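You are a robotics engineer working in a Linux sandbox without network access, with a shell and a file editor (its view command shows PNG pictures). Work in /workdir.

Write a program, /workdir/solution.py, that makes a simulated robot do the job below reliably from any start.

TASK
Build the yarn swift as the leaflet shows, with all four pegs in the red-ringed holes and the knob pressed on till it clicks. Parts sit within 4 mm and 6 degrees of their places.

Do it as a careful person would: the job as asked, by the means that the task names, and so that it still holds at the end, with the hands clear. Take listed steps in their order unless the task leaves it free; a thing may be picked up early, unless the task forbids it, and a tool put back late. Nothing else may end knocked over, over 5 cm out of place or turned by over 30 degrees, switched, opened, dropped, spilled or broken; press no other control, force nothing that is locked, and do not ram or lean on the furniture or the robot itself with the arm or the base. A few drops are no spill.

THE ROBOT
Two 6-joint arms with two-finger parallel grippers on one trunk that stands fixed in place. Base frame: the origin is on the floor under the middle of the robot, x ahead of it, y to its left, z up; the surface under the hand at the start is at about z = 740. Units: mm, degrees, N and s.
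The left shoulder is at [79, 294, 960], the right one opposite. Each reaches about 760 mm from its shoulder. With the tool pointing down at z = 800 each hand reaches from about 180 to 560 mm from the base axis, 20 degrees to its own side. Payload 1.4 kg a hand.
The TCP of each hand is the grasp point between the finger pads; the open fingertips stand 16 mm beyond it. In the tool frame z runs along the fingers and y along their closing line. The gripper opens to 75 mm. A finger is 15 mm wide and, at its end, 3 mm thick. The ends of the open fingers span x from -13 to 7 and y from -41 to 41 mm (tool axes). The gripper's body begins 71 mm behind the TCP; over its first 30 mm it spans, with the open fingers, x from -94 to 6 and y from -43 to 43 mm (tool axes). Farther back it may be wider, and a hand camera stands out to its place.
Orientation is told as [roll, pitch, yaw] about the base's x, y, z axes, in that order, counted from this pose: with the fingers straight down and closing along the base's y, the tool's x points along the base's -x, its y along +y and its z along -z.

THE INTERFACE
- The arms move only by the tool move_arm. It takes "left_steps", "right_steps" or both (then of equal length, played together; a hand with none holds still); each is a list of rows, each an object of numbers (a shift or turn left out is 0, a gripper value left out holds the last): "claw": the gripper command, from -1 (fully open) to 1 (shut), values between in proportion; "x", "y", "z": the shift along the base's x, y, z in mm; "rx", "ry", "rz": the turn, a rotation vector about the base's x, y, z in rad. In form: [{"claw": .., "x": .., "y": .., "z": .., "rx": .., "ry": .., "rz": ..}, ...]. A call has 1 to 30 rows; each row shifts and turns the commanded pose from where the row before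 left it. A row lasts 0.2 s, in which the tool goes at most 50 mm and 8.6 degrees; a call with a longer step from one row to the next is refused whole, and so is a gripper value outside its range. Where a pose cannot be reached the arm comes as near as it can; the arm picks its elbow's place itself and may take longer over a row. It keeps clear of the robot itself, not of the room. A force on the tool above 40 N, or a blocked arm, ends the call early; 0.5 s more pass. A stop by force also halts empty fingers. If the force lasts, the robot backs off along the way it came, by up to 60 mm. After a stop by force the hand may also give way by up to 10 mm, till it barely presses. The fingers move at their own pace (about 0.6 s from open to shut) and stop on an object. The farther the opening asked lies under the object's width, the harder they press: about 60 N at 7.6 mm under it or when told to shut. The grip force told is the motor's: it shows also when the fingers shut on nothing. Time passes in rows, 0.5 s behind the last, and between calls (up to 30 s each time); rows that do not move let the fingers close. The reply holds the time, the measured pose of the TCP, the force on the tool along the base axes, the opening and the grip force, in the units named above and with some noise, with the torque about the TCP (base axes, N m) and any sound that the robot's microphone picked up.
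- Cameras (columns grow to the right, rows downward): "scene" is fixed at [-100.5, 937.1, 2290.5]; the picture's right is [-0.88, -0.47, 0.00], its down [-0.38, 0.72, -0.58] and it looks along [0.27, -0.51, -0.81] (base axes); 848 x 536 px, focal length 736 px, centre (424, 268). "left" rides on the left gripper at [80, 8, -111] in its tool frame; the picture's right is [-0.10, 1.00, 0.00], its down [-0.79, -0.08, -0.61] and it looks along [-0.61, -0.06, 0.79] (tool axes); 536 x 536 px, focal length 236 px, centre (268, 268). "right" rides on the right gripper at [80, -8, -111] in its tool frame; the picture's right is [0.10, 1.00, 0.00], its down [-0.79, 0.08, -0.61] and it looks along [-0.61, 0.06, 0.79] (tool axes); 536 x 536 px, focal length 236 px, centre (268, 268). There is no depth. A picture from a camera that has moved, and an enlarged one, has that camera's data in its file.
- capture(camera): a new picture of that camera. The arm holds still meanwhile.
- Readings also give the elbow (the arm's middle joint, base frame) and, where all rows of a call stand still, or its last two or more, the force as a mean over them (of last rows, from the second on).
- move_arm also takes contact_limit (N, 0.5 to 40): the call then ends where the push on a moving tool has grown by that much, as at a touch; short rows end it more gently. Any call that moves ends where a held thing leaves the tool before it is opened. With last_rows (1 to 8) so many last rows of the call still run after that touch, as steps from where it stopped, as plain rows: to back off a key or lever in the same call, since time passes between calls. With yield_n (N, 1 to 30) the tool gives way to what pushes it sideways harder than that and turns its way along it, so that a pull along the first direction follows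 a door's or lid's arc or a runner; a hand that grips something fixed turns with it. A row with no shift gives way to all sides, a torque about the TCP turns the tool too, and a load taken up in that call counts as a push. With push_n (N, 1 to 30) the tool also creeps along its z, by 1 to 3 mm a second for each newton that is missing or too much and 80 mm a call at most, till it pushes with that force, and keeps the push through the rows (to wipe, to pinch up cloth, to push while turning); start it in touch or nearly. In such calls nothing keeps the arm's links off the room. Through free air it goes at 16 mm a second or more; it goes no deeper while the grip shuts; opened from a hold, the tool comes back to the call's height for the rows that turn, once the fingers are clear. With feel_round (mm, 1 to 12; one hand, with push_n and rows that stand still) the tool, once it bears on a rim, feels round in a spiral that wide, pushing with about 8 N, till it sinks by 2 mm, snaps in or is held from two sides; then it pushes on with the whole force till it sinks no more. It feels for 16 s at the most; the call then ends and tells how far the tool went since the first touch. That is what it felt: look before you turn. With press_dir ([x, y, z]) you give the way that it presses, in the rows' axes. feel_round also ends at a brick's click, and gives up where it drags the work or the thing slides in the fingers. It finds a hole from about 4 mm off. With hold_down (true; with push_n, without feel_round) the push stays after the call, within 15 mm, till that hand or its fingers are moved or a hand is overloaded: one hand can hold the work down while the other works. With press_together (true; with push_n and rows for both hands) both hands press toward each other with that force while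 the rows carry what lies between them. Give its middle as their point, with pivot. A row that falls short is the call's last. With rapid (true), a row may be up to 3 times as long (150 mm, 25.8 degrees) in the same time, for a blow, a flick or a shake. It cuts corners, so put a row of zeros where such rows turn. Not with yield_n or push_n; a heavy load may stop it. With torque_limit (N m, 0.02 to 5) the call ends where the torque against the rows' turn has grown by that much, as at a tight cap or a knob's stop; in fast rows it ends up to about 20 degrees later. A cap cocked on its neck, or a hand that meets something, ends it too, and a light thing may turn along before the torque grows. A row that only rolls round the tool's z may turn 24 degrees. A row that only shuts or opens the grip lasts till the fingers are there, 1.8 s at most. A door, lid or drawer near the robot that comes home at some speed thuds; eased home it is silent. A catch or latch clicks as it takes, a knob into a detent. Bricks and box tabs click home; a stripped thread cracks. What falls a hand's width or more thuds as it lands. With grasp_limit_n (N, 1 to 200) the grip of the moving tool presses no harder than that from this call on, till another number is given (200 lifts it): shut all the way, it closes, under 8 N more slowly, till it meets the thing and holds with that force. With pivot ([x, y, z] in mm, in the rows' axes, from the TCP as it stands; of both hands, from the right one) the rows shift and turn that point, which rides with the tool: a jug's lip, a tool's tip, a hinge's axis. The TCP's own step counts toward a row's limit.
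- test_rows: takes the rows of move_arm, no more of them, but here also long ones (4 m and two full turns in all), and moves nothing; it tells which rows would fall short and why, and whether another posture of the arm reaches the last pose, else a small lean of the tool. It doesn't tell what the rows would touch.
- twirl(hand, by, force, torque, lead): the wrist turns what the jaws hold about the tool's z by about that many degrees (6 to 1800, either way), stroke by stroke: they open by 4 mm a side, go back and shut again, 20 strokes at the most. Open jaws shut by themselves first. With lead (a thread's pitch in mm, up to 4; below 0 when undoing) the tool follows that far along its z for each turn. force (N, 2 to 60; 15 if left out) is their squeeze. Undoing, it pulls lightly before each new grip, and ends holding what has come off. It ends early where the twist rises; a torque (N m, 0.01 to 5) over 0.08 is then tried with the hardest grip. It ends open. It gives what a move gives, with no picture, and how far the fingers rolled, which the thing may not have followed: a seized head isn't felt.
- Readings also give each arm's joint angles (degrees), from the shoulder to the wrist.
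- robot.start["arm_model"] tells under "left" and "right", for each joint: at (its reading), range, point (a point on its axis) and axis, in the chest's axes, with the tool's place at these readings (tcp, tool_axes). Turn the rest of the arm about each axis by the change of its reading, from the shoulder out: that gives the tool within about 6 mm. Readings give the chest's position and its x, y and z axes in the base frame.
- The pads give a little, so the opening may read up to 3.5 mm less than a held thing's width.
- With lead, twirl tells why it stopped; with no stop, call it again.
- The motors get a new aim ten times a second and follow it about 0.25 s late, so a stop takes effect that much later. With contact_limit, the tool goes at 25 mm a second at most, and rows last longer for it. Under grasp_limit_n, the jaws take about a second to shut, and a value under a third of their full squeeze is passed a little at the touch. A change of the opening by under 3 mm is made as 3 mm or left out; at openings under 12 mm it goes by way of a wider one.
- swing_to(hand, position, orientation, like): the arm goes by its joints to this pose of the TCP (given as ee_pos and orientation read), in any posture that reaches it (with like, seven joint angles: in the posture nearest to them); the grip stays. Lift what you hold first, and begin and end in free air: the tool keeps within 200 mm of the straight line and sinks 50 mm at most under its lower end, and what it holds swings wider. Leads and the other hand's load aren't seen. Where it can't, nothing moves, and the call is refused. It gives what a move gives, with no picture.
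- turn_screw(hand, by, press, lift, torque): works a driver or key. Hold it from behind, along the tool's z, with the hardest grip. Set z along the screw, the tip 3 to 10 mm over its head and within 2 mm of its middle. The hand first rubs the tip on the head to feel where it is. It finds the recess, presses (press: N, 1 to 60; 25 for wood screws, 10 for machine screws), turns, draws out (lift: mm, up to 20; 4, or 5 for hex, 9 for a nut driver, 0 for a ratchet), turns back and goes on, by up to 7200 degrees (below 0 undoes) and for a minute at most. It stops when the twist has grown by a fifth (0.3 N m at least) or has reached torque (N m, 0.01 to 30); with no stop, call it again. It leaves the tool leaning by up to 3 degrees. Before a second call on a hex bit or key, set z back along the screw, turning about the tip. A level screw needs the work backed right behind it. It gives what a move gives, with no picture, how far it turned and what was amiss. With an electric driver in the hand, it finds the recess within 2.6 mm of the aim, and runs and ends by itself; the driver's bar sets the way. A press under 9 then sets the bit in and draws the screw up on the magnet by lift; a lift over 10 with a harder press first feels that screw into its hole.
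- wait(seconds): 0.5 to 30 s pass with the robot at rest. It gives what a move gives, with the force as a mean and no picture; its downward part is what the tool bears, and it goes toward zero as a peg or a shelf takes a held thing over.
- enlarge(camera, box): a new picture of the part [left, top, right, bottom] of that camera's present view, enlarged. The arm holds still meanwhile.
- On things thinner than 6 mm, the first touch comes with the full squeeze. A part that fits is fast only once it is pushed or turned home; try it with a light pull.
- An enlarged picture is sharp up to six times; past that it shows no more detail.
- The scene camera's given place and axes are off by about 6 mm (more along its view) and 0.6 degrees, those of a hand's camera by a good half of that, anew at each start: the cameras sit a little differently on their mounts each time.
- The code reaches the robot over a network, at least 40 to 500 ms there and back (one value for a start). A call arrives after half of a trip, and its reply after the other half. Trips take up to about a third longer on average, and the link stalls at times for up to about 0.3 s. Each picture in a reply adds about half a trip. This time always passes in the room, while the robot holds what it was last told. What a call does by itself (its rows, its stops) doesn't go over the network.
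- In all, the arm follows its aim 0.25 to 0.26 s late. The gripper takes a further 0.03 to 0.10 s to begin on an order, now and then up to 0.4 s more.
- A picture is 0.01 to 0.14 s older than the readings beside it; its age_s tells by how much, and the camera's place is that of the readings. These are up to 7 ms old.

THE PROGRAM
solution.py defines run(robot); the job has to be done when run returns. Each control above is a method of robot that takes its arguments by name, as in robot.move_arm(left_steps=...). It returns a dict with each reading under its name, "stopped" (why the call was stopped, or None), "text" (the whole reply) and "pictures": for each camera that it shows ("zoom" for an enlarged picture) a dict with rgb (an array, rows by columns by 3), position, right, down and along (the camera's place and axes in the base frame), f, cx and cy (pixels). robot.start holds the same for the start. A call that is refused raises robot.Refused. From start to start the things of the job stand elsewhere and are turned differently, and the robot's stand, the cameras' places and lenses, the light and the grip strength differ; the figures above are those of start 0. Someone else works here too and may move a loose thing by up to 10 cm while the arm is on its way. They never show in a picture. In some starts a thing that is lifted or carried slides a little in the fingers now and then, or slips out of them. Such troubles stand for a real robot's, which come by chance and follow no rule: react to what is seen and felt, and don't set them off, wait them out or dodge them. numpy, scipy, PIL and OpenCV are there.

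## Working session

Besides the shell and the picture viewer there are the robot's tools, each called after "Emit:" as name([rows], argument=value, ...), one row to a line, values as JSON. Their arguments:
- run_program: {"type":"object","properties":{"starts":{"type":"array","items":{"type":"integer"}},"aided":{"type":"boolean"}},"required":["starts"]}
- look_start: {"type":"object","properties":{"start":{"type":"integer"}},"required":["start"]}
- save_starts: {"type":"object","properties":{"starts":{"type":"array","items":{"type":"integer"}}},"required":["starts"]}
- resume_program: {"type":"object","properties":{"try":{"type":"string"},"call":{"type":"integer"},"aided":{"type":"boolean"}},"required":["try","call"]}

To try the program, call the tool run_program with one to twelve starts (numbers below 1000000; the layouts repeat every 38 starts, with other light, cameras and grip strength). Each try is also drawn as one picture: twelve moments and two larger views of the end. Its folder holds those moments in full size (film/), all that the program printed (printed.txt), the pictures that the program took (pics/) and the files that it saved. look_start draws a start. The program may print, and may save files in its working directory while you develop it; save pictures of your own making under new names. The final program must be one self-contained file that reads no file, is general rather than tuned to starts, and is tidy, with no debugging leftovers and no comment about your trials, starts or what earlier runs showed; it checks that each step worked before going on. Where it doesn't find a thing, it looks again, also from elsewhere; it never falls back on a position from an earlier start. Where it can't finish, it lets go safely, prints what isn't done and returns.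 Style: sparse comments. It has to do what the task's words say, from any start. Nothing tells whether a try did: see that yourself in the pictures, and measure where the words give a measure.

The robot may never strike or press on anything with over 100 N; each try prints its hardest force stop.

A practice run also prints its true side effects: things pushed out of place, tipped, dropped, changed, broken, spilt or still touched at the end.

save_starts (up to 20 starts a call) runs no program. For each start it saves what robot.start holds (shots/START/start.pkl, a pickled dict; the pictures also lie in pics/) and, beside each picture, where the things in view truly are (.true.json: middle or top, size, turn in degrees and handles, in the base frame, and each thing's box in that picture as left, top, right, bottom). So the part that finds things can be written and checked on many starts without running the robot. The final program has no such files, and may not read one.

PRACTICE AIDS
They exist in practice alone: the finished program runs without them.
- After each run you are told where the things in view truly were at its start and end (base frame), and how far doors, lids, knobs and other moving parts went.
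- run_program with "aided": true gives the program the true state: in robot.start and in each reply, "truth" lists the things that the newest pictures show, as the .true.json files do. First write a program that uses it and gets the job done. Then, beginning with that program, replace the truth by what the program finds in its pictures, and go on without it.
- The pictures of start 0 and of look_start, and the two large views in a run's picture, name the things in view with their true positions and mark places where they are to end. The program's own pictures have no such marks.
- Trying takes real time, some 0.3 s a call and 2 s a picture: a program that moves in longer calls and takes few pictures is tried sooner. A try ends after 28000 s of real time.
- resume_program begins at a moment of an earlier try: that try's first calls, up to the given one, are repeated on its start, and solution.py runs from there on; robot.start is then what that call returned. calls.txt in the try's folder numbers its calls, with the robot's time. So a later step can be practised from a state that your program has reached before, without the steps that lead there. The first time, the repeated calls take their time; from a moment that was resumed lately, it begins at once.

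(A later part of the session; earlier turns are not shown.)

```bash
cd /workdir && cat src/40_shapes.py src/50_arm.py
```

```text
def box(low, high):
    """A convex solid as rows (normal, offset) with normal . x <= offset inside."""
    return np.c_[np.r_[np.eye(3), -np.eye(3)], np.r_[high, np.negative(low)]]


def hull(points):
    return np.unique(np.round(ConvexHull(points).equations, 4), axis=0) * [1, 1, 1, -1]


def placed(solid, M):
    n = solid[:, :3] @ M[:3, :3].T
    return np.c_[n, solid[:, 3] + n @ M[:3, 3]]


def circle(n):
    a = (np.arange(n) + .5) * 2 * np.pi / n
    return np.c_[np.cos(a), np.sin(a), np.zeros(n)]


def hidden(X, eye, solids, grow):
    out = np.zeros(len(X), bool)
    for solid in solids:
        room = solid[:, 3] + grow - solid[:, :3] @ eye
        rate = (X - eye) @ solid[:, :3].T
        t = room / np.where(np.abs(rate) < 1e-9, 1e-9, rate)
        out |= np.where(rate < 0, t, 0).max(1) < np.where(rate < 0, 1, np.minimum(t, 1)).min(1)
    return out


class Shape:
    """Edges to be seen and convex solids, in a frame at the middle of the underside."""

    def __init__(self, colour, lines=(), circles=(), profile=(), solids=()):
        self.colour, self.lines, self.circles = colour, np.array(lines, float), list(circles)
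        self.profile, self.solids = np.array(profile, float), list(solids)
        for (r0, z0, _), (r1, z1, _) in zip(self.profile[:-1], self.profile[1:]):
            if z1 > z0:
                self.solids.append(hull(np.r_[circle(20) * r0 + UP * z0, circle(20) * r1 + UP * z1]))
        if len(self.profile):
            r, z = self.profile[:, :2].max(0)
            self.size = np.array([2 * r, 2 * r, z])
        else:
            self.size = np.round(np.ptp(self.lines.reshape(-1, 3), axis=0))
        self.round = len(self.profile) > 0

    def contour(self, eye, step):
        """Points on the edges and on the outline seen from eye, with their directions and edge numbers."""
        pieces = []

        def line(a, b):
            n = max(1, int(norm(b - a) / step))
            pieces.append((a + (b - a) * (np.arange(n)[:, None] + .5) / n, np.tile(unit(b - a), (n, 1))))

        for a, b in self.lines:
            line(a, b)
        for x, z, r in self.circles:
            e = circle(max(10, int(2 * np.pi * r / step)))
            pieces.append((e * r + [x, 0, z], np.cross(UP, e)))
        slopes = unit(np.diff(self.profile[:, :2], axis=0)[:, ::-1] * [1, -1]) if self.round else ()
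        for i in range(1, len(slopes)):
            r, z, crease = self.profile[i]
            e = circle(max(10, int(2 * np.pi * r / step)))
            X = e * r + UP * z
            below, above = [((e * nr + UP * nz) * (eye - X)).sum(1) > 0 for nr, nz in slopes[i - 1:i + 1]]
            shown = (below != above) | (below & (crease > 0))
            pieces.append((X[shown], np.cross(UP, e)[shown]))
        for (nr, nz), (r0, z0, _), (r1, z1, _) in zip(slopes, self.profile[:-1], self.profile[1:]):
            c = (nr * r0 - nz * (eye[2] - z0)) / (nr * norm(eye[:2]) + 1e-9)
            for s in (1, -1):
                if abs(c) < 1 and z1 > z0:
                    a = np.arctan2(eye[1], eye[0]) + s * np.arccos(c)
                    e = np.array([np.cos(a), np.sin(a), 0])
                    line(e * r0 + UP * z0, e * r1 + UP * z1)
                else:
                    pieces.append((np.zeros((0, 3)), np.zeros((0, 3))))
        X, D = [np.concatenate(p) for p in zip(*pieces)]
        number = np.concatenate([np.full(len(p[0]), i) for i, p in enumerate(pieces)])
        seen = ~hidden(X, eye, self.solids, -.12)
        return X[seen], D[seen], number[seen]


def bar(colour, length, width, height, notch=0., up=True, circles=()):
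    a, b, n, h = length / 2 - .1, width / 2 - .06, notch / 2, height
    low, mid, top = .2, h / 2 - .2, h - .2
    side = [(-a, low), (a, low), (a, top)] + [(n, top), (n, mid), (-n, mid), (-n, top)] * (notch > 0) + [(-a, top)]
    side = [(x, z if up else h - z) for x, z in side]
    lines = [((x, -b, z), (x, b, z)) for x, z in side]
    lines += [((x, y, z), (u, y, w)) for y in (-b, b) for (x, z), (u, w) in zip(side, side[1:] + side[:1])]
    solids = [box((-a, -b, low), (-n, b, top)), box((n, -b, low), (a, b, top)),
              box((-a, -b, low if up else h - mid), (a, b, mid if up else top))]
    return Shape(colour, lines, circles, solids=solids)


def turned(colour, profile, bore=0.):
    top = profile[-1][1]
    return Shape(colour, circles=[(0, top, bore / 2)] * (bore > 0), profile=[(0, 0, 0)] + profile + [(0, top, 0)])


RED_HOLE = 155.
RINGS = [(s * x, z, r) for s in (1, -1) for x in (110, RED_HOLE, 200) for z, r in ((18.2, 12.3), (18.2, 6.4), (17.9, 4.9))]
PEGS = ('peg 1', 'peg 2', 'peg 3', 'peg 4')
SHAPES = {
    'lower foot': bar('dark', 240, 40, 24, 41, True, [(0, 11.8, 6.3)]),
    'upper foot': bar('dark', 240, 40, 24, 41, False, [(0, 23.9, 6.4)]),
    'lower arm': bar('light', 440, 32, 18, 33, True, [(0, 8.8, 6.4)] + RINGS),
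    'upper arm': bar('light', 440, 32, 18, 33, False, [(0, 17.9, 6.45)] + RINGS),
    'block': bar('light', 250, 50, 20),
    'riser': turned('light', [(21, 0, 1), (21, 9, 1), (16, 14, 1), (16, 24, 1), (19, 27, 1), (19, 30, 1)], 12.4),
    'ring': turned('brass', [(17.7, 0, 1), (17.7, 7.1, 1), (17.5, 8.05, 0)], 12.55),
    'knob': turned('red', [(11, 0, 0), (14, 3, 0), (14, 14, 0), (11, 20, 1), (1, 22, 0)]),
    'spindle': turned('steel', [(4.8, 0, 0), (6, 1.5, 0), (6, 77, 0), (5.4, 78, 1), (4, 78, 0), (4, 87.2, 0), (2.9, 88.9, 1)]),
    'peg': turned('dark', [(3.5, 0, 0), (4.6, 1.5, 0), (4.6, 13, 0), (8.1, 13, 0), (8.1, 16, 0), (6.65, 30, 0), (6.65, 80, 0),
                           (8.85, 96, 0), (7.05, 102, 1), (1, 104, 0)]),
}
SHAPES.update({name: SHAPES['peg'] for name in PEGS})


def edge_candidates(view, uv, normal, reach):
    """Offsets and strengths of the three clearest edges along each normal."""
    if view.tones is None:
        view.tones = cv2.GaussianBlur((view.rgb.astype('f4') + 20) ** 2.2, (0, 0), .7)
    offsets = np.arange(-reach - 2, reach + 3)
    along = normal[:, ::-1] * [-1, 1]
    points = uv[:, None] + offsets[:, None] * normal[:, None]
    tones = np.mean([sample(view.tones, points + k * along[:, None]) for k in (-1.5, 0, 1.5)], 0)
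    slope = (tones[:, 2:] - tones[:, :-2]) / 2
    g = norm(slope, axis=-1)
    a, b, c = g[:, :-2], g[:, 1:-1], g[:, 2:]
    ratio = slope[:, 1:-1] / tones[:, 2:-2] / 2.2
    strength = np.sqrt(ratio.mean(-1) ** 2 + 3 * ratio.var(-1))
    peak = np.where((b > a) & (b >= c), strength, 0)
    where = offsets[2:-2] + np.clip((a - c) / np.minimum(2 * (a - 2 * b + c), -1e-6), -.5, .5)
    best = np.argsort(-peak, 1)[:, :3]
    return np.take_along_axis(where, best, 1), np.take_along_axis(peak, best, 1)


class Fit:
    def __init__(self, M, info, support, count, marks):
        self.M, self.info, self.support, self.count, self.marks = M, info, support, count, marks


def fit(shape, M, spread, views, others=(), reach=4.):
    """The pose near M at which the shape's edges match the views. spread: mm and degrees, or an information matrix."""
    prior = np.diag((np.array(spread) * ([1] * 3 + [DEG] * 3)) ** -2.) if np.ndim(spread) == 1 else spread
    if shape.round:
        prior = prior + 1e5 * np.outer(*[np.r_[0, 0, 0, M[:3, 2]]] * 2)
    first, H, marks = M, prior, []
    for width in (reach, max(reach / 2.5, .8), .5):
        marks = []
        for view in views:
            eye = view.C[:3, 3]
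            per_mm = view.f / max(60, np.sort(view.depth(apply(M, shape.size * [[.3, 0, 1], [0, 0, .5], [-.3, 0, 1]])))[0])
            X, D, number = shape.contour(apply(inv(M), eye), max(4 / per_mm, shape.size.max() / 250))
            P = apply(M, X)
            uv = view.project(P)
            run = view.project(P + D @ M[:3, :3].T) - uv
            ok = view.inside(uv, 4) & (view.depth(P) > 40) & (norm(run, axis=1) > .25 * view.f / view.depth(P))
            ok[ok] = ~(hidden(P[ok], eye, others, -.2) | hidden(P[ok], eye, view.screens, .8))
            if ok.sum() < 4:
                continue
            normal = unit(run[ok])[:, ::-1] * [1, -1]
            soft = max(width * per_mm, 2.5)
            where, strength = edge_candidates(view, uv[ok], normal, int(1.3 * soft + 1))
            marks.append(dict(view=view, X=X[ok], uv=uv[ok], normal=normal, where=where, number=number[ok], soft=soft,
                              trust=strength ** 2 / (strength ** 2 + .03 ** 2) * (1 + np.minimum(strength, .2) * 5) / 2))
        for anneal in (.6, .45, .35, .3, .3):
            H, g = prior.copy(), prior @ gap(M, first)
            for m in marks:
                view, P = m['view'], apply(M, m['X'])
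                uv, n = view.project(P), m['normal']
                r = ((uv - m['uv']) * n).sum(1)[:, None] - m['where']
                w = m['trust'] * np.exp(-r ** 2 / (2 * (anneal * m['soft']) ** 2))
                total = w.sum(1) + 1e-9
                m['miss'], m['weight'] = (w * r).sum(1) / total, total / (total + .15)
                G = np.c_[n * view.f, -((uv - view.centre) * n).sum(1)] / view.depth(P)[:, None] @ view.C[:3, :3].T
                J = np.c_[G, np.cross(P - M[:3, 3], G)]
                weight = m['weight'] / (.3 * m['soft']) ** 2 / 4
                H += J.T @ (J * weight[:, None])
                g += J.T @ (weight * m['miss'])
            M = nudged(M, -np.linalg.solve(H, g))
    count = sum(len(m['X']) for m in marks)
    return Fit(M, H, sum(m['weight'].sum() for m in marks) / max(count, 1), count, marks)



STICK = np.array([.35, 1.25, .85, .4, .6, .55]) * DEG
RUN_UP = np.array([0, 0, 0, 3.4, 1.7, 1.7]) * DEG
STIFFNESS = np.array([80e3, 80e3, 80e3, 10e3, 10e3, 10e3])
PLAY = .12 * DEG
FINGER = np.array([[4.9, .2, 15.7], [-6.1, -.2, 13.6], [6.1, 2.5, 15.2], [6.2, 7.5, -12.5], [6.3, 20, -42.6],
                   [-30.4, .7, -13.7]])
FINGER_EDGES = [(0, 1), (0, 2), (2, 3), (3, 4), (1, 5)]
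FINGER_HULLS = [[(5, 0, 16), (-5.5, 0, 16), (5, 2.6, 16), (-5.5, 2.6, 16), (6, 8, -12), (-29, 8, -12), (6, 0, -12),
                 (-29, 0, -12)],
                [(6, 8, -12), (-29, 8, -12), (6, 0, -12), (-29, 0, -12), (6, 1, -66), (6, 27, -58), (6, 27, -71),
                 (-94, 1, -66), (-94, 27, -66), (-55, 1, -36)]]


def on_both_fingers(points, opening):
    return np.array([np.multiply(points, [1, s, 1]) + [0, s * opening / 2, 0] for s in (1, -1)])


def picture_pose(picture):
    return pose(orthonormal(np.array([picture[k] for k in ('right', 'down', 'along')]).T), picture['position'])


def tool_pose(p, yaw=0., lean=0.):
    """Fingers down at p, turned by yaw and leaning ahead by lean."""
    return pose(rz(yaw) @ rot(np.multiply.outer(lean, [0, -DEG, 0])) @ DOWN, p)


def blend(A, B, s):
    d = gap(B, A) * np.asarray(s, float)[:, None]
    return pose(rot(d[:, 3:]) @ A[:3, :3], A[:3, 3] + d[:, :3])


class Arm:
    def __init__(self, rig, hand):
        self.rig, self.hand, self.cal, self.chain = rig, hand, rig.cal, rig.cal.chains[hand]
        self.eye = nominal_mount(hand)
        self.q, self.way = self.chain.zero, np.zeros(6)
        self.fix, self.fixed_at = np.zeros(6), self.q
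        self.read(rig.robot.start)
        self.aim = self.q.copy()
        self.edges = np.array([-STICK, STICK])
        self.trail, self.nudges = STICK.copy(), np.zeros(6)
        self.holds = self.grip = None

    def read(self, reply):
        h = self.hand
        R = Rotation.from_euler('xyz', reply[h + '_orientation'], degrees=True).as_matrix() @ DOWN
        told = np.array(reply[h + '_joint angles'])[JOINTS] * DEG
        M, J = self.chain.jacobian(told)
        w = np.r_[[1 / .1] * 3, [1 / (.05 * DEG)] * 3] ** 2
        e = gap(pose(R, reply[h + '_ee_pos']), M)
        q = told + np.linalg.solve(J.T @ (J * w[:, None]) + np.eye(6) / (.04 * DEG) ** 2, J.T @ (w * e))
        self.way = np.clip(self.way + (q - self.q) / PLAY, -1, 1)
        self.q, self.opening = q, reply[h + '_opening']

    def correction(self, q):
        return self.fix * np.exp(-(np.abs(q - self.fixed_at).max(-1, keepdims=True) / (20 * DEG)) ** 2)

    def camera(self, q=None):
        q = self.q if q is None else q
        return self.cal.camera(self.hand, q + self.correction(q), self.way)

    def tool(self, q=None):
        return self.camera(q) @ inv(self.eye)

    def joints(self, M):
        """Motor angles that put the tool at M, and the degrees they have to spare."""
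        q, spare = self.cal.motors(self.hand, M @ self.eye, self.way)
        return self.chain.within(q - self.correction(q), 1.5), spare

    def lever(self, point):
        """How the joints shift a point that rides with the tool, and how they turn it."""
        board = self.cal.board()
        _, axes, points = self.chain.frames(self.q + self.cal.bend(self.hand, 0, 0))
        axes, points = axes @ board[:3, :3], apply(inv(board), points)
        return np.r_[np.cross(axes, point - points).T, axes.T]

    def send(self, aims, claw=None, **options):
        aims = self.chain.within(np.array(aims), .4)
        poses, rows = self.chain.fk(np.vstack([self.aim, aims])), []
        for d in gap(poses[1:], poses[:-1]):
            n = int(max(norm(d[:3]) / 48, norm(d[3:]) / .145)) + 1
            rows += [dict(zip(('x', 'y', 'z', 'rx', 'ry', 'rz'), (d / n).tolist()))] * n
        if claw is not None:
            rows = [dict(row, claw=float(np.clip(1 - claw / 37.5, -1, 1))) for row in rows]
        self.aim = aims[-1]
        for i in range(0, len(rows), 30):
            reply = self.rig.call('move_arm', **{self.hand + '_steps': rows[i:i + 30]}, **options)
            if reply['stopped'] or 'out of reach' in reply['text']:
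                self.aim = self.q + self.edges.mean(0)
                raise Failed(f'the {self.hand} arm stopped short: {reply["stopped"] or "out of reach"}')
        return reply

    def lead(self, way):
        """How far the command has to run ahead of joints that move this way."""
        return self.edges.mean(0) + way * np.diff(self.edges, axis=0)[0] / 2

    def learn(self, way, before):
        """Learns the friction from where the joints that were to slide came to rest."""
        sign, miss = np.round(way), self.aim - self.q - self.lead(way)
        slid = (self.q - before) * sign > .1 * DEG
        miss = np.where(slid, miss, sign * .2 * DEG) * (sign != 0)
        self.edges += miss * np.where(sign == [[-1], [1]], .55, .35)
        half = np.clip(np.diff(self.edges, axis=0)[0] / 2, .5 * STICK, 1.5 * STICK)
        self.edges = self.edges.mean(0) + np.array([-half, half])

    def follow(self, qs, speed, claw=None, free=True):
        """Runs along a path of joint angles, easing in and out."""
        qs = np.vstack([self.q, qs])
        poses = self.chain.fk(qs)
        d = gap(poses[1:], poses[:-1])
        run = np.r_[0, np.cumsum(np.maximum(norm(d[:, :3], axis=1), 300 * norm(d[:, 3:], axis=1)) + 1e-6)]
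        t = np.linspace(0, 1, int(1.35 * run[-1] / (speed / 5)) + 3)
        s = run[-1] * (t - .35 * np.sin(2 * np.pi * t) / (2 * np.pi))
        qs = np.stack([np.interp(s, run, column) for column in qs.T], 1)
        way, aims, before = np.zeros(6), [], self.q
        for k in range(1, len(qs)):
            step = qs[min(k + 1, len(qs) - 1)] - qs[max(k - 2, 0)]
            way = np.clip(way + step / (.25 * DEG), -1, 1)
            aims.append(qs[k] + self.lead(way))
        self.send(aims + aims[-1:], claw)
        if free:
            self.learn(np.where(np.abs(qs[-1] - qs[-min(4, len(qs))]) > .7 * DEG, way, 0), qs[-min(4, len(qs))])
        if run[-1] > 100:
            self.trail, self.nudges = (self.trail + self.lead(1)) / 2, np.zeros(6)

    def line(self, start, goal):
        n = int(norm(gap(goal, start) * [1, 1, 1, 300, 300, 300]) / 12) + 2
        return self.joints(blend(start, goal, np.linspace(0, 1, n)))[0]

    def move(self, *goals, speed=90, free=True):
        self.follow(np.concatenate([self.line(a, b)[1:] for a, b in zip((self.tool(),) + goals, goals)]), speed, None, free)

    def slide(self, change, moving, run_up=.45, free=True):
        """Turns the chosen joints by change; small turns stick, so they are made with a run-up."""
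        way, rest = np.sign(change) * moving, self.q + self.lead(0)
        back = np.where(np.abs(change) < .35 * DEG, run_up * DEG, 0) * np.abs(way)
        first = self.q - way * back + self.lead(np.where(back > 0, -way, .7 * way))
        last = np.where(moving, self.q + change + self.lead(way), rest)
        before = self.q - way * back
        self.send([first] * (1 + back.any()) + [(first + last) / 2, last, last])
        if free:
            self.learn(way, before)

    def nudge(self, change, moving):
        """Turns wrist joints by a little, always from the same side so that they come to rest alike."""
        rest, goal = self.q + self.lead(0), self.q + change
        last = goal + self.trail
        self.send([np.where(moving, last - RUN_UP * back, rest) for back in (1, 1, .5, 0, 0, .3)])
        self.nudges += moving
        self.trail += moving * np.clip(goal - self.q, -.5 * DEG, .5 * DEG) / (.3 + np.clip(self.nudges, 1, 3))

    def strain(self, point, force):
        """How far the command has to run ahead of the joints to push with this force at the point."""
        return force @ self.lever(point)[:3] / STIFFNESS

    def rub(self, M, point, way, distance, force):
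        """Bears towards the tool pose M and meanwhile pushes the point along way, to overcome force and go on by distance."""
        bearing, push = self.joints(M)[0], self.strain(point, way)
        push *= force + distance / (way @ self.lever(point)[:3] @ push)
        on = np.clip((bearing - self.q + push * [0, 0, 0, 1, 1, 0]) / (.25 * DEG), -1, 1)
        ramp = np.r_[0, 0, np.linspace(.15, 1, 9), 1, 1]
        self.send([bearing + push * s + self.lead(on) for s in ramp])

    def relax(self):
        self.send([self.q + self.lead(0)])

    def settle(self, M, within=1.5, tries=3):
        """Brings all joints near their angles for M."""
        for _ in range(tries):
            change = self.joints(M)[0] - self.q
            moving = np.abs(change) * np.maximum(norm(self.lever(M[:3, 3])[:3], axis=0), 170) > within
            if not moving.any():
                break
            self.slide(change, moving)

    def claw(self, opening):
        return self.send([self.aim], opening)

    def screens(self, camera):
        T = camera @ inv(self.eye)
        solids = [hull(P) for points in FINGER_HULLS for P in on_both_fingers(points, self.opening)]
        return [placed(solid, T) for solid in solids + [box((-96, -48, -250), (12, 48, -68))]]

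    def look(self, at=None, span=None):
        """A picture, enlarged to span mm round the point at, and placed by the board's grid."""
        view = self.rig.picture(self.hand, self.camera(), at, span)
        placed_view, first = view, len(self.cal.views[self.hand]) < 3
        if not view.locate(first) and at is not None:
            placed_view = self.rig.picture(self.hand, self.camera())
            placed_view.locate(first)
        if placed_view.info is not None:
            view.C, view.info = placed_view.C, placed_view.info
            self.cal.learn(self.hand, self.q, self.way, view.C, view.info)
            link = self.chain.ik(self.cal.board() @ view.C @ inv(self.cal.mount(self.hand)))[0]
            self.fix = link - self.q - self.cal.bend(self.hand, self.chain.gravity(self.q), self.way)
            self.fixed_at = self.q
        view.screens = self.screens(view.C)
        return view

    def find_fingers(self, views):
        """Measures where the camera sits on the hand, from pictures that show the fingers."""
        fingers = Shape('grey', on_both_fingers(FINGER, self.opening)[:, FINGER_EDGES].reshape(-1, 2, 3))
        own = [View(view.picture, self.cal.mount(self.hand), self.hand) for view in views]
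        starts = [flat(0, 0, 0)] + [flat(*d) for d in np.r_[np.eye(3), -np.eye(3)] * 4]
        best = max((fit(fingers, M, [4, 4, 5, .35, .35, .35], own, reach=4) for M in starts), key=lambda f: f.support)
        self.eye = inv(best.M) @ self.cal.mount(self.hand)
        return best


class Rig:
    def __init__(self, robot, board):
        self.robot = robot
        self.cal = Calibration({h: Chain(robot.start, h) for h in HANDS}, board)
        self.arms = {h: Arm(self, h) for h in HANDS}

    def call(self, name, **arguments):
        reply = getattr(self.robot, name)(**arguments)
        for arm in self.arms.values():
            if arm.hand + '_ee_pos' in reply:
                arm.read(reply)
        return reply

    def picture(self, camera, C, at=None, span=None):
        whole = View(self.robot.start['pictures'][camera], C, camera)
        rows = whole.size[1]
        half = rows if at is None else max(rows / 12, span / 2 * whole.f / max(whole.depth(np.asarray(at)), 1))
        if half > .45 * rows:
            return View(self.call('capture', camera=camera)['pictures'][camera], C, camera)
        half = np.round(half * whole.size / rows)
        mid = np.round(np.clip(whole.project(at), half, whole.size - half))
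        frame = [int(b) for b in np.r_[mid - half, mid + half]]
        return View(self.call('enlarge', camera=camera, box=frame)['pictures']['zoom'], C, camera)
```

```bash
cd /workdir && cat src/60_plan.py
```

```text
STEPS = ('lower foot', 'upper foot', 'spindle', 'riser', 'ring', 'lower arm', 'upper arm') + PEGS + ('knob',)
FEET, ARMS = STEPS[:2], STEPS[5:7]
SEATS = {'lower foot': (0, 0), 'upper foot': (0, 90), 'spindle': (4, 0), 'riser': (24, 0), 'ring': (54, 0),
         'lower arm': (62, 45), 'upper arm': (62, 135), 'knob': (82, 0)}
PEG_SEAT = 5.
FINGER_BALLS = np.array([(2, 1, 13, 3), (-4, 1, 12, 3), (2, 2, 5, 4), (-9, 2, 5, 4), (1, 3, -7, 5), (-11, 3, -7, 5),
                         (-22, 3, -8, 5), (-1, 6, -24, 8), (-17, 6, -24, 8), (-34, 6, -26, 8), (-5, 9, -43, 11),
                         (-28, 8, -43, 11), (-50, 6, -45, 10), (-6, 12, -62, 13), (-34, 12, -62, 13),
                         (-60, 10, -64, 13), (-83, 8, -68, 13)], float)
HAND_BALLS = np.array([(x, y, -88, 21) for x in (-8, -44, -78) for y in (-30, 0, 30)] +
                      [(-44, 0, -130, 36), (-44, 0, -175, 40), (-44, 0, -225, 62), (88, 0, -121, 24), (40, 0, -125, 12)], float)


def hand_balls(opening):
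    fingers = on_both_fingers(FINGER_BALLS[:, :3], opening).reshape(-1, 3)
    return np.r_[np.c_[fingers, np.tile(FINGER_BALLS[:, 3], 2)], HAND_BALLS]


def part_balls(name, M=np.eye(4)):
    length, width, height = SHAPES[name].size
    if not SHAPES[name].round:
        r = height / 2
        balls = [(x, y, r, r) for x in np.linspace(r - length / 2 - 2, length / 2 - r + 2, int(length / 16))
                 for y in (r - width / 2, width / 2 - r)]
    elif height > width:
        balls = [(0, 0, z, width / 2) for z in np.linspace(width / 2, height - width / 2, 8)]
    else:
        r = min(height / 2, 8)
        balls = [(*(e[:2] * (width / 2 - r)), z, r) for e in circle(8) for z in {r, height - r}]
    balls = np.array(balls)
    return np.c_[apply(M, balls[:, :3]), balls[:, 3]]


def prism(M, low, high, radius=0.):
    """An obstacle: a box, grown sideways by radius."""
    return M @ flat(*np.add(low, high) / 2), np.subtract(high, low) / 2, radius


def part_prism(name, M):
    length, width, height = SHAPES[name].size
    if SHAPES[name].round:
        return prism(M, (0, 0, 0), (0, 0, height), width / 2)
    return prism(M, (-length / 2, -width / 2, 0), (length / 2, width / 2, height))


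def clearance(poses, balls, prisms):
    X = apply(poses, balls[:, :3]).astype('f4')
    best = np.full(X.shape[:-2], 60.)
    reach = norm(balls[:, :3], axis=1).max() + balls[:, 3].max() + 60
    for M, half, radius in prisms:
        origin = np.maximum(np.abs((poses[..., :3, 3] - M[:3, 3]) @ M[:3, :3]) - half, 0)
        near = norm(origin, axis=-1) < reach + radius
        if near.any():
            d = np.abs((X[near] - M[:3, 3].astype('f4')) @ M[:3, :3].astype('f4')) - half.astype('f4')
            out = np.maximum(d, 0)
            side = np.hypot(out[..., 0], out[..., 1]) - radius
            distance = np.hypot(np.maximum(side, 0), out[..., 2]) + np.minimum(np.maximum(side, d[..., 2]), 0)
            best[near] = np.minimum(best[near], (distance - balls[:, 3]).min(-1))
    return best


def spins(name):
    return pose(rz(np.arange(0, 360, 15 if SHAPES[name].round else 180)))


def grip_width(name):
    return 14. if name in PEGS else SHAPES[name].size[1]


def grips(name):
    """Tool poses in the part's frame, and what each costs."""
    found = []
    for lean in (0, 12, 24, 36, -12):
        T = tool_pose((0, 0, 0), 0, lean)
        if name in PEGS + ('spindle',):
            found.append((shifted(T, UP * 65 - apply(T, (-2, 0, 5))), 0, lean))
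            continue
        tip = {'ring': 1.5, 'riser': 2.5}.get(name, 3.5)
        T = shifted(T, -apply(T, (-1, 0, 10)))
        T = shifted(T, UP * (tip - apply(T, FINGER[:2])[:, 2].min()))
        for x in (0,) if SHAPES[name].round else (34, 48, 65, 85, -48, -65, -85):
            found.append((shifted(T, (x, 0, 0)), max(abs(x) - 34, 0) / 40 + 1.5 * (x < 0), lean))
    return np.array([f[0] for f in found]), np.array([f[1] + (f[2] / 25) ** 2 + (f[2] < 0) * .5 for f in found])


class Plan:
    def __init__(self, cost, arm, pick, grip):
        self.cost, self.arm, self.pick, self.grip = cost, arm, pick, grip


class Planner:
    """Knows where things are and chooses grips, places and routes among them."""

    def __init__(self, rig):
        self.rig, self.things, self.done = rig, {}, []

    def fixed(self):
        base = inv(self.rig.cal.board())
        leaflet = pose(rot([0, 29 * DEG, 0]), (205, 0, -6))
        shoulders = [prism(base @ flat(*arm.chain.point[0, :2]), (0, 0, 850), (0, 0, 1020), 60) for arm in self.rig.arms.values()]
        return [prism(base, (-100, -420, 795), (160, 420, 855)), prism(leaflet, (0, -330, 0), (200, 330, 310))] + shoulders

    def prisms(self, things, *without):
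        return self.fixed() + [part_prism(n, M) for n, M in things.items() if n not in without]

    def pose_costs(self, arm, name, grip, M, things, placing, margin=3.):
        """What it costs to hold the part at M by each grip, for each of its like turns."""
        poses = M @ spins(name)[:, None] @ grip
        opening = grip_width(name) + (10 if placing else 14)
        q, spare = arm.joints(poses)
        spare = np.minimum(spare, arm.joints(shifted(poses, UP * (45 if placing else 25)))[1] + 2)
        lowest = apply(poses, on_both_fingers(FINGER[:2], opening).reshape(-1, 3))[..., 2].min(-1)
        ok = (spare > margin) & (lowest > min(M[2, 3], 0) + margin - 2.5)
        cost = np.full(ok.shape, np.inf)
        if ok.any():
            T, prisms = poses[ok], self.prisms(things, name)
            room = np.min([clearance(shifted(T, UP * h), hand_balls(opening), prisms) + h / 15 for h in (0, 15, 40, 80)], 0)
            sight = apply(T, [(-80., 0, 100)])[:, 0, :2]
            cost[ok] = np.where(room > margin - 1, (np.maximum(12 - room, 0) / 5) ** 2 + (np.maximum(14 - spare[ok], 0) / 7) ** 2 +
                                (q[ok][:, 5] / 1.6) ** 2 / 2 + np.maximum(np.abs(sight) - BOARD_HALF + 50, 0).sum(1) / 80, np.inf)
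        return poses, cost

    def plan(self, name, target=None, things=None, arms=None):
        """The best way to take the part so that it can be put at target, or None."""
        things = self.things if things is None else things
        grip, own = grips(name)
        above = np.array([shifted(things[name], UP * h) for h in (25, 50, 75)])
        if clearance(above, part_balls(name), self.prisms(things, name, 'block')).min() < 3:
            return None
        best = None
        for arm in arms or self.rig.arms.values():
            poses, pick = self.pose_costs(arm, name, grip, things[name], things, False)
            cost = own + pick.min(0)
            if target is not None and np.isfinite(cost).any():
                cost += self.pose_costs(arm, name, grip, target, things, True)[1].min(0)
            k = cost.argmin()
            if cost[k] < (best.cost if best else np.inf):
                best = Plan(cost[k], arm, poses[pick[:, k].argmin(), k], grip[k])
        return best

    def layout(self, site):
        """Every part's pose in the finished swift; the pegs go from the far holes to the near ones."""
        seats = {name: site @ flat(0, 0, z, turn) for name, (z, turn) in SEATS.items()}
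        holes = [seats[arm] @ flat(s * RED_HOLE, 0, PEG_SEAT) for arm in ARMS for s in (1, -1)]
        holes.sort(key=lambda M: -norm(M[:2, 3] - self.things['block'][:2, 3] + [400, 0]))
        return dict(seats, **dict(zip(PEGS, holes)))

    def in_the_way(self, site, things, thorough=True):
        """The loose parts that lie where the swift goes, or that it would shut in."""
        seats, found = self.layout(site), []
        for name in (n for n in STEPS if n not in self.done and n != 'lower foot'):
            earlier = {n: seats[n] for n in STEPS[:STEPS.index(name)]}
            feet = [part_prism(n, seats[n]) for n in FEET if n in earlier]
            if clearance(things[name][None], part_balls(name), feet)[0] < 9:
                found.append(name)
            elif thorough and name not in PEGS + ('spindle',) and not self.plan(name, None, dict(things, **earlier)):
                found.append(name)
        return found

    def site_cost(self, site):
        seats, things = self.layout(site), dict(self.things)
        moved = self.in_the_way(site, things)
        cost = 4. * len(moved)
        for name in moved:
            del things[name]
        for name in STEPS:
            if name in things and not (name == 'lower foot' and site is things[name]):
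                plan = self.plan(name, seats[name], things)
                cost += plan.cost + 3 * (name == 'lower foot') if plan else 25
            things[name] = seats[name]
        return cost

    def choose_site(self):
        """A place for the lower foot that both hands reach and that few parts have to make way for."""
        base, here = inv(self.rig.cal.board()), self.things['lower foot']
        sites = [here] + [flat(*apply(base, (x, y, 746))[:2], 0, turn) for x in range(370, 461, 15)
                          for y in range(-120, 101, 20) for turn in range(0, 180, 15)]
        poses = np.array(sites)
        where = (self.rig.cal.board() @ poses)[:, :2, 3]
        left, right = [norm(where - arm.chain.point[0, :2], axis=1) for arm in self.rig.arms.values()]
        cost = np.maximum(left - 460, 0) / 12 + np.maximum(right - 430, 0) / 12 + np.maximum(400 - where[:, 0], 0) / 15
        cost += np.maximum(np.abs(poses[:, 0, 3]) - 70, 0) / 8 + 2. * (np.arange(len(poses)) > 0)
        feet = np.r_[part_balls(FEET[0]), part_balls(FEET[1], flat(0, 0, 0, 90))]
        arms = np.concatenate([part_balls(n, flat(0, 0, *SEATS[n])) for n in ARMS])
        for name, M in self.things.items():
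            if name in STEPS[1:2] + STEPS[3:7] + ('knob', 'block'):
                room = clearance(poses, part_balls(FEET[0]) if name == FEET[1] else feet, [part_prism(name, M)])
                cost += (room < 10) * (100 if name == 'block' else 4) + np.clip(25 - room, 0, 15) / 15
        room = clearance(poses, arms, self.fixed() + [part_prism(n, self.things[n]) for n in PEGS])
        cost += np.maximum(45 - room, 0) / 10 + 100 * (room < 12)
        tried = []
        for k in np.argsort(cost):
            if all(norm(gap(poses[k], poses[j]) * [1, 1, 0, 0, 0, 100]) > 35 for j, _ in tried):
                tried.append((k, self.site_cost(here if k == 0 else poses[k]) + cost[k] / 2))
            if len(tried) == 10:
                break
        k = min(tried, key=lambda t: t[1])[0]
        return here if k == 0 else poses[k]

    def free_spot(self, name, site):
        """A place on the board from which the part can go on the swift when its turn comes."""
        seats, here = self.layout(site), self.things[name]
        later = dict(self.things, **{n: seats[n] for n in STEPS[:STEPS.index(name)]})
        turns = [0] if SHAPES[name].round else yaw_of(here) + np.arange(-90, 90, 15)
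        spots = np.array([flat(x, y, 0, turn) for x in range(-150, 151, 20)
                          for y in range(-440, 441, 20) for turn in turns])
        room = np.minimum(*[clearance(spots, part_balls(name), self.prisms(t, name)) for t in (self.things, later)])
        cost = norm(gap(spots, here) * [1, 1, 0, 0, 0, 150], axis=1) / 100 + np.maximum(40 - room, 0) / 6
        cost += np.maximum(330 - norm(spots[:, :2, 3] - site[:2, 3], axis=1), 0) / 40
        tried, best = [], (np.inf, None)
        for k in (k for k in np.argsort(cost) if room[k] > 14):
            if all(norm(gap(spots[k], spots[j]) * [1, 1, 0, 0, 0, 150]) > 35 for j in tried):
                tried.append(k)
                onward = self.plan(name, seats[name], dict(later, **{name: spots[k]}))
                there = onward and self.plan(name, spots[k])
                if there and cost[k] + onward.cost + there.cost < best[0]:
                    best = cost[k] + onward.cost + there.cost, spots[k]
            if len(tried) >= (12 if best[1] is not None else 150):
                break
        if best[1] is None:
            raise Failed(f'no free place for the {name}')
        return best[1]

    def route(self, arm, goal, opening=None):
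        """Joint paths up, over and down to the tool pose goal that keep clear of everything."""
        balls, start = hand_balls(max(arm.opening, opening or 0)), arm.tool()
        if arm.holds:
            balls = np.r_[balls, part_balls(arm.holds, arm.grip)]
        other = next(a for a in self.rig.arms.values() if a is not arm)
        prisms = self.prisms(self.things, arm.holds) + [prism(other.tool(), (-100, -60, -290), (110, 60, 16)),
                                                        prism(flat(0, 0), (-900, -900, -50), (900, 900, 0))]
        low = [(apply(T, balls[:, :3])[:, 2] - balls[:, 3]).min() for T in (start, goal)]
        random, best = np.random.default_rng(0), (np.inf, None)
        for detours in (0, 6, 40):
            for level in (0, 35, 55, 85, 115, 145, 175, 205):
                up, down = [arm.line(T, shifted(T, UP * max(level - z, 0))) for T, z in zip((start, goal), low)]
                if min(clearance(arm.tool(qs[1:]), balls, prisms).min() for qs in (up, down)) < 1:
                    continue
                for _ in range(max(detours, 1)):
                    a, b = up[-1], down[-1]
                    via = a + (b - a) * .5
                    if detours:
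                        middle = arm.tool(a + (b - a) * random.uniform())
                        via = arm.joints(nudged(middle, random.normal(size=6) * [60, 60, 30, 0, 0, .4]))[0]
                    over = np.concatenate([np.linspace(p, q, int(np.abs(q - p).max() / (2.5 * DEG)) + 2)
                                           for p, q in ((a, via), (via, b))])
                    tools = arm.tool(over)
                    room = clearance(tools, balls, prisms).min()
                    cost = norm(np.diff(tools[:, :3, 3], axis=0), axis=1).sum() + 12 * (len(up) + len(down)) + level / 4
                    cost += 40 * max(24 - room, 0)
                    if room > 7 and cost < best[0]:
                        best = cost, (up, over, down[::-1]), room
            if best[1] is not None and best[2] > 16:
                break
        if best[1] is None:
            raise Failed(f'no clear way for the {arm.hand} arm')
        return best[1]
```

```bash
cd /workdir && cat src/70_job.py
```

```text
LEVEL = np.array([2, 2, .12, .1, .1, 2.])
FREE = np.array([2, 2, 2, 3, 3, 2.])
THREADED = ('riser', 'ring') + ARMS
STANDING = PEGS + ('spindle',)
SHOULDER, STUB_TOP = 78., 89.
PARKED = (250, 500, 35, 0)
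SURVEY = ((330, 430, 15, 0), (470, 410, -10, 12), (440, 120, -20, 12), (330, 130, -45, 0))


class Lost(Failed):
    pass


def levelled(M, z):
    return flat(*M[:2, 3], z, yaw_of(M))


def in_frame(spread, M):
    """The information matrix of spreads that are given along the axes of M."""
    R = np.kron(np.eye(2), M[:3, :3])
    return R @ np.diag((np.array(spread) * ([1] * 3 + [DEG] * 3)) ** -2.) @ R.T


def framing(name, M):
    """The point and the span for an enlarged picture of the part."""
    size = SHAPES[name].size
    return (apply(M, UP * size[2] * .4), 170) if SHAPES[name].round else (None, None)


class Hands(Planner):
    """Looks at parts, takes them, carries them and lets them go."""

    def solids(self, *without):
        return [placed(s, M) for n, M in self.things.items() if n not in without for s in SHAPES[n].solids]

    def high_pose(self, arm, x, y, yaw, lean):
        side = 1 if arm.hand == 'left' else -1
        return inv(self.rig.cal.board()) @ tool_pose((x, side * y, 968), side * yaw, lean)

    def look_around(self):
        for arm in self.rig.arms.values():
            arm.move(self.high_pose(arm, *PARKED), speed=200)
        views = []
        for arm in self.rig.arms.values():
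            own = []
            for place in SURVEY:
                arm.move(self.high_pose(arm, *place), speed=200)
                own.append(arm.look())
                dbg('survey', own[-1], located=own[-1].info is not None)
            found = arm.find_fingers(own)
            dbg('fingers', None, support=found.support, off=found.M[:3, 3])
            for view in own:
                view.screens = arm.screens(view.C)
            arm.move(self.high_pose(arm, *PARKED), speed=200)
            views += [view for view in own if view.info is not None]
        return views

    def travel(self, arm, goal, opening=None):
        up, over, down = self.route(arm, goal, opening)
        if norm(gap(arm.tool(up[-1]), arm.tool())[:3]) > 12:
            arm.follow(up[1:], 130)
        arm.follow(np.r_[over, down], 190, opening)

    def park(self, arm):
        goal = self.high_pose(arm, *PARKED)
        if norm(gap(goal, arm.tool())[:3]) > 40:
            self.travel(arm, goal)

    def measure(self, name, views, spread, start=None, reach=2.5):
        start = self.things[name] if start is None else start
        return fit(SHAPES[name], start, spread, views, self.solids(name), reach)

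    def update_loose(self, name, views):
        """Measures a part that is expected to lie or stand where it was."""
        M = self.things[name]
        if name in STANDING:
            found = self.measure(name, views, [2, 2, .1, 1, 1, 1], levelled(M, 5 if name == 'spindle' else 7), 3)
        elif tilt_of(M) < 2:
            found = self.measure(name, views, LEVEL, levelled(M, 0), 3)
        else:
            found = self.measure(name, views, FREE, reach=3)
        dbg('loose ' + name, views[-1], found, moved=gap(found.M, M) * [1, 1, 1, 57, 57, 57])
        if found.support < .45 or found.count < 30:
            raise Lost(name)
        self.things[name] = found.M

    def update_held(self, arm, view):
        """Measures how the part sits in the fingers."""
        name, T = arm.holds, view.C @ inv(arm.eye)
        M = self.things[name] = T @ arm.grip
        found = self.measure(name, [view], in_frame([.7, .2, .2, .3, 1, .3], T), reach=1.5)
        slides = [(0, 0)]
        if found.support < .62:
            slides += [(drop, turn) for drop in (0, 5, 11) for turn in (0, -7, 7, -15, 15, -26, 26)][1:]
        for drop, turn in slides:
            start = nudged(M, np.r_[-UP * drop, T[:3, 1] * turn * DEG], apply(T, UP * 10))
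            slid = self.measure(name, [view], in_frame([3, .3, 3, .4, 4, .4], T), start, 3.)
            if slid.support > found.support + .03 and slid.count > .6 * found.count:
                found = slid
        dbg('held ' + name, view, found, moved=gap(inv(T) @ found.M, arm.grip) * [1, 1, 1, 57, 57, 57], n=len(slides))
        self.things[name], arm.grip = found.M, inv(T) @ found.M

    def sight(self, arm):
        view = arm.look(*framing(arm.holds, shifted(self.held(arm), -UP * 20)))
        self.update_held(arm, view)
        return view

    def held(self, arm):
        return arm.tool() @ arm.grip

    def take(self, name, target):
        plan = self.plan(name, target)
        if plan is None:
            raise Failed(f'no hand can take the {name}')
        arm, grip = plan.arm, inv(self.things[name]) @ plan.pick
        dbg('take ' + name, None, hand=arm.hand, cost=plan.cost)
        self.park(next(a for a in self.rig.arms.values() if a is not arm))
        above = SHAPES[name].size[2] - grip[2, 3] + 20
        self.travel(arm, shifted(plan.pick, UP * (above + 16)), grip_width(name) + 14 + 4 * (name in PEGS))
        views = [arm.look(*framing(name, self.things[name]))]
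        self.update_loose(name, views)
        goal = self.things[name] @ grip
        dbg('hover', None, err=gap(arm.tool(), goal) * [1, 1, 1, 57, 57, 57])
        arm.move(shifted(goal, UP * above), goal, speed=55)
        allowed = [2.5, 1.8, 4] if name in STANDING else [2.5, 4, 2] if SHAPES[name].round else [6, 4, 2.5]
        for _ in range(3):
            views.append(arm.look(*framing(name, self.things[name])))
            self.update_loose(name, views[-2:])
            goal = self.things[name] @ grip
            miss = gap(inv(goal) @ arm.tool(), np.eye(4))
            dbg('at grip', None, miss=miss * [1, 1, 1, 57, 57, 57])
            if (np.abs(miss) < allowed + [.035, .035, .05]).all():
                break
            arm.settle(goal, 1.3, 2)
        arm.claw(0)
        dbg('shut', None, opening=arm.opening)
        if not -4.5 < arm.opening - grip_width(name) < 3:
            raise Failed(f'the fingers missed the {name}')
        view = arm.look(*framing(name, self.things[name]))
        centred = shifted(self.things[name], arm.tool()[:3, 1] * miss[1])
        found = self.measure(name, [view], [2, 2, .15, 1, 1, 2], centred, 3)
        dbg('gripped', view, found, moved=gap(found.M, self.things[name]) * [1, 1, 1, 57, 57, 57], grip=(inv(arm.tool()) @ found.M)[:3, 3])
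        arm.holds, arm.grip = name, inv(arm.tool()) @ found.M
        arm.move(shifted(arm.tool(), UP * 28), speed=45, free=False)
        return arm

    def facing(self, arm, target):
        """The like turn of target at which the hand holds the part best."""
        name = arm.holds
        cost = self.pose_costs(arm, name, inv(arm.grip)[None], target, self.things, True, -2)[1]
        if not np.isfinite(cost.min()):
            raise Failed(f'the hand cannot bring the {name} to its place')
        return spins(name)[cost[:, 0].argmin()]

    def bring(self, arm, M, speed=40, free=True):
        arm.move(M @ inv(arm.grip), speed=speed, free=free)

    def let_go(self, arm):
        name = arm.holds
        self.things[name] = self.held(arm)
        arm.relax()
        opening, arm.holds = grip_width(name) + 11 + 4 * (name in PEGS), None
        arm.claw(opening)
        top = apply(self.things[name], UP * SHAPES[name].size[2])[2]
        arm.move(shifted(arm.tool(), UP * (top + 32 - arm.tool()[2, 3])), speed=60)

    def shift(self, name, spot):
        arm = self.take(name, spot)
        goal = spot @ self.facing(arm, spot)
        self.travel(arm, shifted(goal, UP * 22) @ inv(arm.grip))
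        self.sight(arm)
        for extra in (1.5, 5):
            self.bring(arm, shifted(goal, -UP * extra), free=False)
            dbg('lowered', None, miss=gap(self.held(arm), goal) * [1, 1, 1, 57, 57, 57])
            if self.held(arm)[2, 3] < 2:
                break
        self.let_go(arm)
        self.things[name] = levelled(self.things[name], 0)
        self.update_loose(name, [arm.look(*framing(name, self.things[name]))])


class Builder(Hands):
    def update_stand(self, views):
        """Measures the feet, and moves along what is built on them."""
        name = FEET[FEET[1] in self.done]
        before = self.things[name]
        found = self.measure(name, views, LEVEL, levelled(before, 0), 3.5)
        dbg('stand', views[-1], found, moved=gap(found.M, before) * [1, 1, 1, 57, 57, 57])
        if found.support < .45:
            return
        change = levelled(found.M, 0) @ inv(levelled(before, 0))
        for n in self.done:
            self.things[n] = change @ self.things[n]

    def update_built(self, name, views, spread, start=None):
        before = self.things[name]
        found = self.measure(name, views, spread, start)
        dbg('built ' + name, views[-1], found, moved=gap(found.M, before) * [1, 1, 1, 57, 57, 57], z=found.M[2, 3], tilt=tilt_of(found.M))
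        self.things[name] = found.M
        return found

    def update_arms(self, name, views):
        """Measures an arm, which may have swung round the spindle or dipped, and moves along what it bears."""
        before = self.things[name]
        found = self.measure(name, views, [1, 1, .3, 1.5, 1.5, 2])
        if found.support < .7:
            level = flat(*apply(self.things['spindle'], UP * 67)[:2], SEATS[name][0], yaw_of(before))
            for turn in (0, -1.5, 1.5, -3, 3, -4.5, 4.5, -6, 6, -8, 8, -10, 10):
                for dip in (0, -2.5, 2.5):
                    start = level @ pose(rot([0, dip * DEG, turn * DEG]))
                    found = max(found, self.measure(name, views, [1, 1, .3, 1.5, 1.5, 2], start, 4), key=lambda f: f.support)
                if found.support > .7:
                    break
        dbg('arms ' + name, views[-1], found, moved=gap(found.M, before) * [1, 1, 1, 57, 57, 57], z=found.M[2, 3], tilt=tilt_of(found.M))
        if found.support < .5:
            raise Lost(name)
        change = found.M @ inv(before)
        for n in self.done:
            if n in ARMS + PEGS:
                self.things[n] = change @ self.things[n]

    def seat(self, name):
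        """Where the part belongs, by the parts that bear it, and how far above that it meets the rim that it must pass."""
        t = self.things
        if name == 'upper foot':
            return levelled(t['lower foot'], 0) @ flat(0, 0, 0, 90), 24.
        if name == 'spindle':
            return levelled(t['upper foot'], SEATS[name][0]), 24 - SEATS[name][0]
        if name in PEGS:
            arm, side = self.holes[name]
            return pose(rz(yaw_of(t[arm])), apply(t[arm], (side * RED_HOLE, 0, PEG_SEAT))), 18 - PEG_SEAT
        z, turn = SEATS[name]
        if name == 'upper arm':
            return levelled(t['lower arm'], z) @ flat(0, 0, 0, 90), 18.
        x, y, rim = apply(t['spindle'], UP * (STUB_TOP if name == 'knob' else SHOULDER))
        return flat(x, y, z, yaw_of(t['lower foot']) + turn), rim - z

    def update_support(self, name, views, first=False):
        if name in PEGS:
            self.update_arms(self.holes[name][0], views)
            return
        self.update_stand(views)
        if first and 'spindle' in self.done:
            self.update_built('spindle', views, [.4, .4, .1, .25, .25, 1], levelled(self.things['spindle'], SEATS['spindle'][0]))
        if name == 'upper arm':
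            self.update_arms('lower arm', views)

    def aim_error(self, arm, goal, rim):
        """What the wrist has to make up, so that the part, sinking from the shoulder, meets the rim at goal."""
        M = self.held(arm)
        J = arm.lever(M[:3, 3])
        height = M[2, 3] - goal[2, 3] - rim
        lands = M[:2, 3] - J[:2, 1] / J[2, 1] * max(height, 0)
        turn = 0 if SHAPES[arm.holds].round else wrap(yaw_of(goal) - yaw_of(M), 180) * DEG
        return np.r_[goal[:2, 3] - lands, turn], height, J

    def hover_pose(self, arm, goal, rim, height=5.):
        J = arm.lever(self.held(arm)[:3, 3])
        return nudged(shifted(goal, UP * rim), J[:, 1] / J[2, 1] * height * [1, 1, 1, .6, .6, 0])

    def hover(self, arm, goal, rim):
        """Brings the part to a little above the rim, upright and near its place."""
        for _ in range(4):
            error, height, J = self.aim_error(arm, goal, rim)
            tilt = norm(gap(self.held(arm), goal)[3:5]) / DEG
            dbg('hover', None, error=error * [1, 1, 57], height=height, tilt=tilt)
            if 1.5 < height < 8.5 and norm(error[:2]) < 4 and tilt < 1.6:
                return
            change = arm.joints(self.hover_pose(arm, goal, rim) @ inv(arm.grip))[0] - arm.q
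            arm.slide(change, np.abs(change) * np.maximum(norm(J[:3], axis=0), 170) > 1.3)

    def trim(self, arm, goal, rim, within):
        """Works the wrist's joints till the part is aimed."""
        for _ in range(7):
            error, height, J = self.aim_error(arm, goal, rim)
            A = np.r_[J[:2] - np.outer(J[:2, 1], J[2]) / J[2, 1], J[5:]][:, 3:]
            free = 2 if SHAPES[arm.holds].round else 3
            change = np.zeros(6)
            change[3:3 + free] = np.linalg.solve(A[:free, :free], error[:free])
            dbg('trim', None, error=error * [1, 1, 57], height=height, change=change[3:] / DEG, trail=arm.trail[3:] / DEG)
            if norm(error[:2]) < within and abs(error[2]) < .5 * DEG:
                return
            arm.nudge(change, np.r_[0, 0, 0, np.abs(change[3:] * np.r_[norm(A[:2, :2], axis=0), 40])] > .6 * within)

    def align(self, arm, spin, within, views, offset):
        name = arm.holds
        for k in range(5):
            views = views[-1:] + [self.sight(arm)]
            self.update_support(name, views)
            goal, rim = self.seat(name)
            goal, before = shifted(goal @ spin, offset), arm.aim
            self.hover(arm, goal, rim)
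            error = self.aim_error(arm, goal, rim)[0]
            if arm.aim is before and norm(error[:2]) < within * (1.3 + .15 * k) and abs(error[2]) < .8 * DEG:
                dbg('aligned', None, error=error * [1, 1, 57])
                break
            self.trim(arm, goal, rim, within)
        return goal, rim

    def sink(self, arm, goal, rim, depth):
        """Lets the part down by the shoulder alone till it is past the rim, then straight on."""
        _, height, J = self.aim_error(arm, goal, rim)
        way = np.eye(6)[1] * -np.sign(J[2, 1])
        first = arm.q + way * (max(height, 0) + 2.5) / abs(J[2, 1])
        last = arm.joints(shifted(arm.tool(), (*(goal[:2, 3] - self.held(arm)[:2, 3]), -height - depth)))[0]
        on = np.clip((last - first) / (.25 * DEG), -1, 1)
        aims = [arm.q + (first - arm.q) * s + arm.lead(way) for s in (0, .35, .7, 1, 1, 1)]
        arm.send(aims + [first + (last - first) * s + arm.lead(on) for s in (.3, .65, 1, 1)])

    def offset_from_seat(self, arm, spin):
        name = arm.holds
        self.update_support(name, [self.sight(arm)])
        goal, rim = self.seat(name)
        miss = gap(self.held(arm), goal @ spin)
        dbg('DEPTH ' + name, None, rim=rim, miss=miss * [1, 1, 1, 57, 57, 57])
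        return goal @ spin, miss[:3]

    def rub(self, arm, goal, miss, count):
        """Slides the part, which rests on a rim, towards its place, with the side that is free dipped so that it catches."""
        name, M = arm.holds, self.held(arm)
        way = unit(-miss * [1, 1, 0])
        dipped = 1 if name in STANDING else -1
        if name in ('upper foot', 'upper arm') and miss[2] < .58 * SHAPES[name].size[2]:
            along = goal[:3, :2].T @ way
            axis = int(abs(along[1]) > abs(along[0])) ^ (count == 3)
            way, dipped = goal[:3, axis] * np.sign(along[axis]), (-1, 1)[axis]
        R = rot(np.cross(UP, way) * dipped * self.dip * DEG) @ goal[:3, :3]
        dbg('rub', None, way=way[:2], count=count, dip=self.dip)
        arm.rub(pose(R, M[:3, 3] - UP * (5 + count)) @ inv(arm.grip), M[:3, 3], way, norm(miss[:2]) + 1.5, 1 + .7 * count)

    dip = 2.5

    def lower(self, arm, spin, rim):
        """Works the part down to its seat; tells whether it got there."""
        name, rubs = arm.holds, 0
        goal, miss = self.offset_from_seat(arm, spin)
        before = rim + 1
        while miss[2] > 2:
            if miss[2] < before - 2.5:
                depth = miss[2] - rim + 7 if miss[2] > rim - 1.5 else miss[2] + 2 * (name not in PEGS)
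                self.bring(arm, shifted(goal, UP * (miss[2] - depth)), free=False)
            elif rubs < 5 * (name not in PEGS):
                self.rub(arm, goal, miss, rubs)
                rubs += 1
            else:
                return False
            before = miss[2]
            goal, miss = self.offset_from_seat(arm, spin)
        return True

    def fit_in(self, name):
        arm = self.take(name, self.seat(name)[0])
        goal, rim = self.seat(name)
        spin = self.facing(arm, goal)
        self.travel(arm, shifted(goal @ spin, UP * (rim + (60 if name in THREADED + ('knob',) else 25))) @ inv(arm.grip))
        views = [self.sight(arm)]
        self.update_support(name, views, True)
        goal, rim = self.seat(name)
        if name in THREADED:
            stub = SEATS['spindle'][0] + STUB_TOP - goal[2, 3] - 9 * (name == 'upper arm')
            self.bring(arm, shifted(goal @ spin, UP * (stub + 7)), 55)
            views.append(self.sight(arm))
            arm.settle(shifted(goal @ spin, UP * (stub + 5)) @ inv(arm.grip), 1.5, 2)
        within = .7 if name in STANDING else .4
        for attempt in range(5):
            self.bring(arm, self.hover_pose(arm, goal @ spin, rim), free=attempt == 0)
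            offset = rz(attempt * 120.)[:, 0] * .6 * (attempt > 1)
            goal, rim = self.align(arm, spin, within, views, offset)
            self.sink(arm, goal, rim, 7)
            if self.press(arm, spin) if name == 'knob' else self.lower(arm, spin, rim):
                break
            goal, rim = self.seat(name)
            views = []
        else:
            raise Failed(f'the {name} does not go in')
        self.let_go(arm)
        self.things[name] = self.seat(name)[0] @ spin
        view = arm.look(*framing(name, self.things[name]))
        self.update_support(name, [view])
        self.things[name] = self.seat(name)[0] @ spin
        self.done.append(name)
        self.update_built(name, [view], [1, 1, 1.5, 1.5, 1.5, 2])

    def press(self, arm, spin):
        down = -self.rig.cal.board()[:3, 2]
        self.offset_from_seat(arm, spin)
        for force in (12, 20, 28):
            reply = self.rig.call('move_arm', **{arm.hand + '_steps': [{}] * 12}, push_n=force, press_dir=down.tolist())
            dbg('press', None, text=reply['text'][-300:], force=reply[arm.hand + '_contact_force'], z=self.held(arm)[2, 3])
            self.offset_from_seat(arm, spin)
        return True

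    def build(self):
        site = self.choose_site()
        for name in self.in_the_way(site, self.things):
            self.shift(name, self.free_spot(name, site))
        if site is not self.things['lower foot']:
            self.shift('lower foot', site)
        self.done.append('lower foot')
        for name in STEPS[1:]:
            if name == PEGS[0]:
                holes = [(a, s) for a in ARMS for s in (1, -1)]
                far = self.things['block'][:2, 3] - [400, 0]
                holes.sort(key=lambda h: -norm(apply(self.things[h[0]], (h[1] * RED_HOLE, 0, 0))[:2] - far))
                self.holes = dict(zip(PEGS, holes))
            self.fit_in(name)
        for arm in self.rig.arms.values():
            self.park(arm)
```

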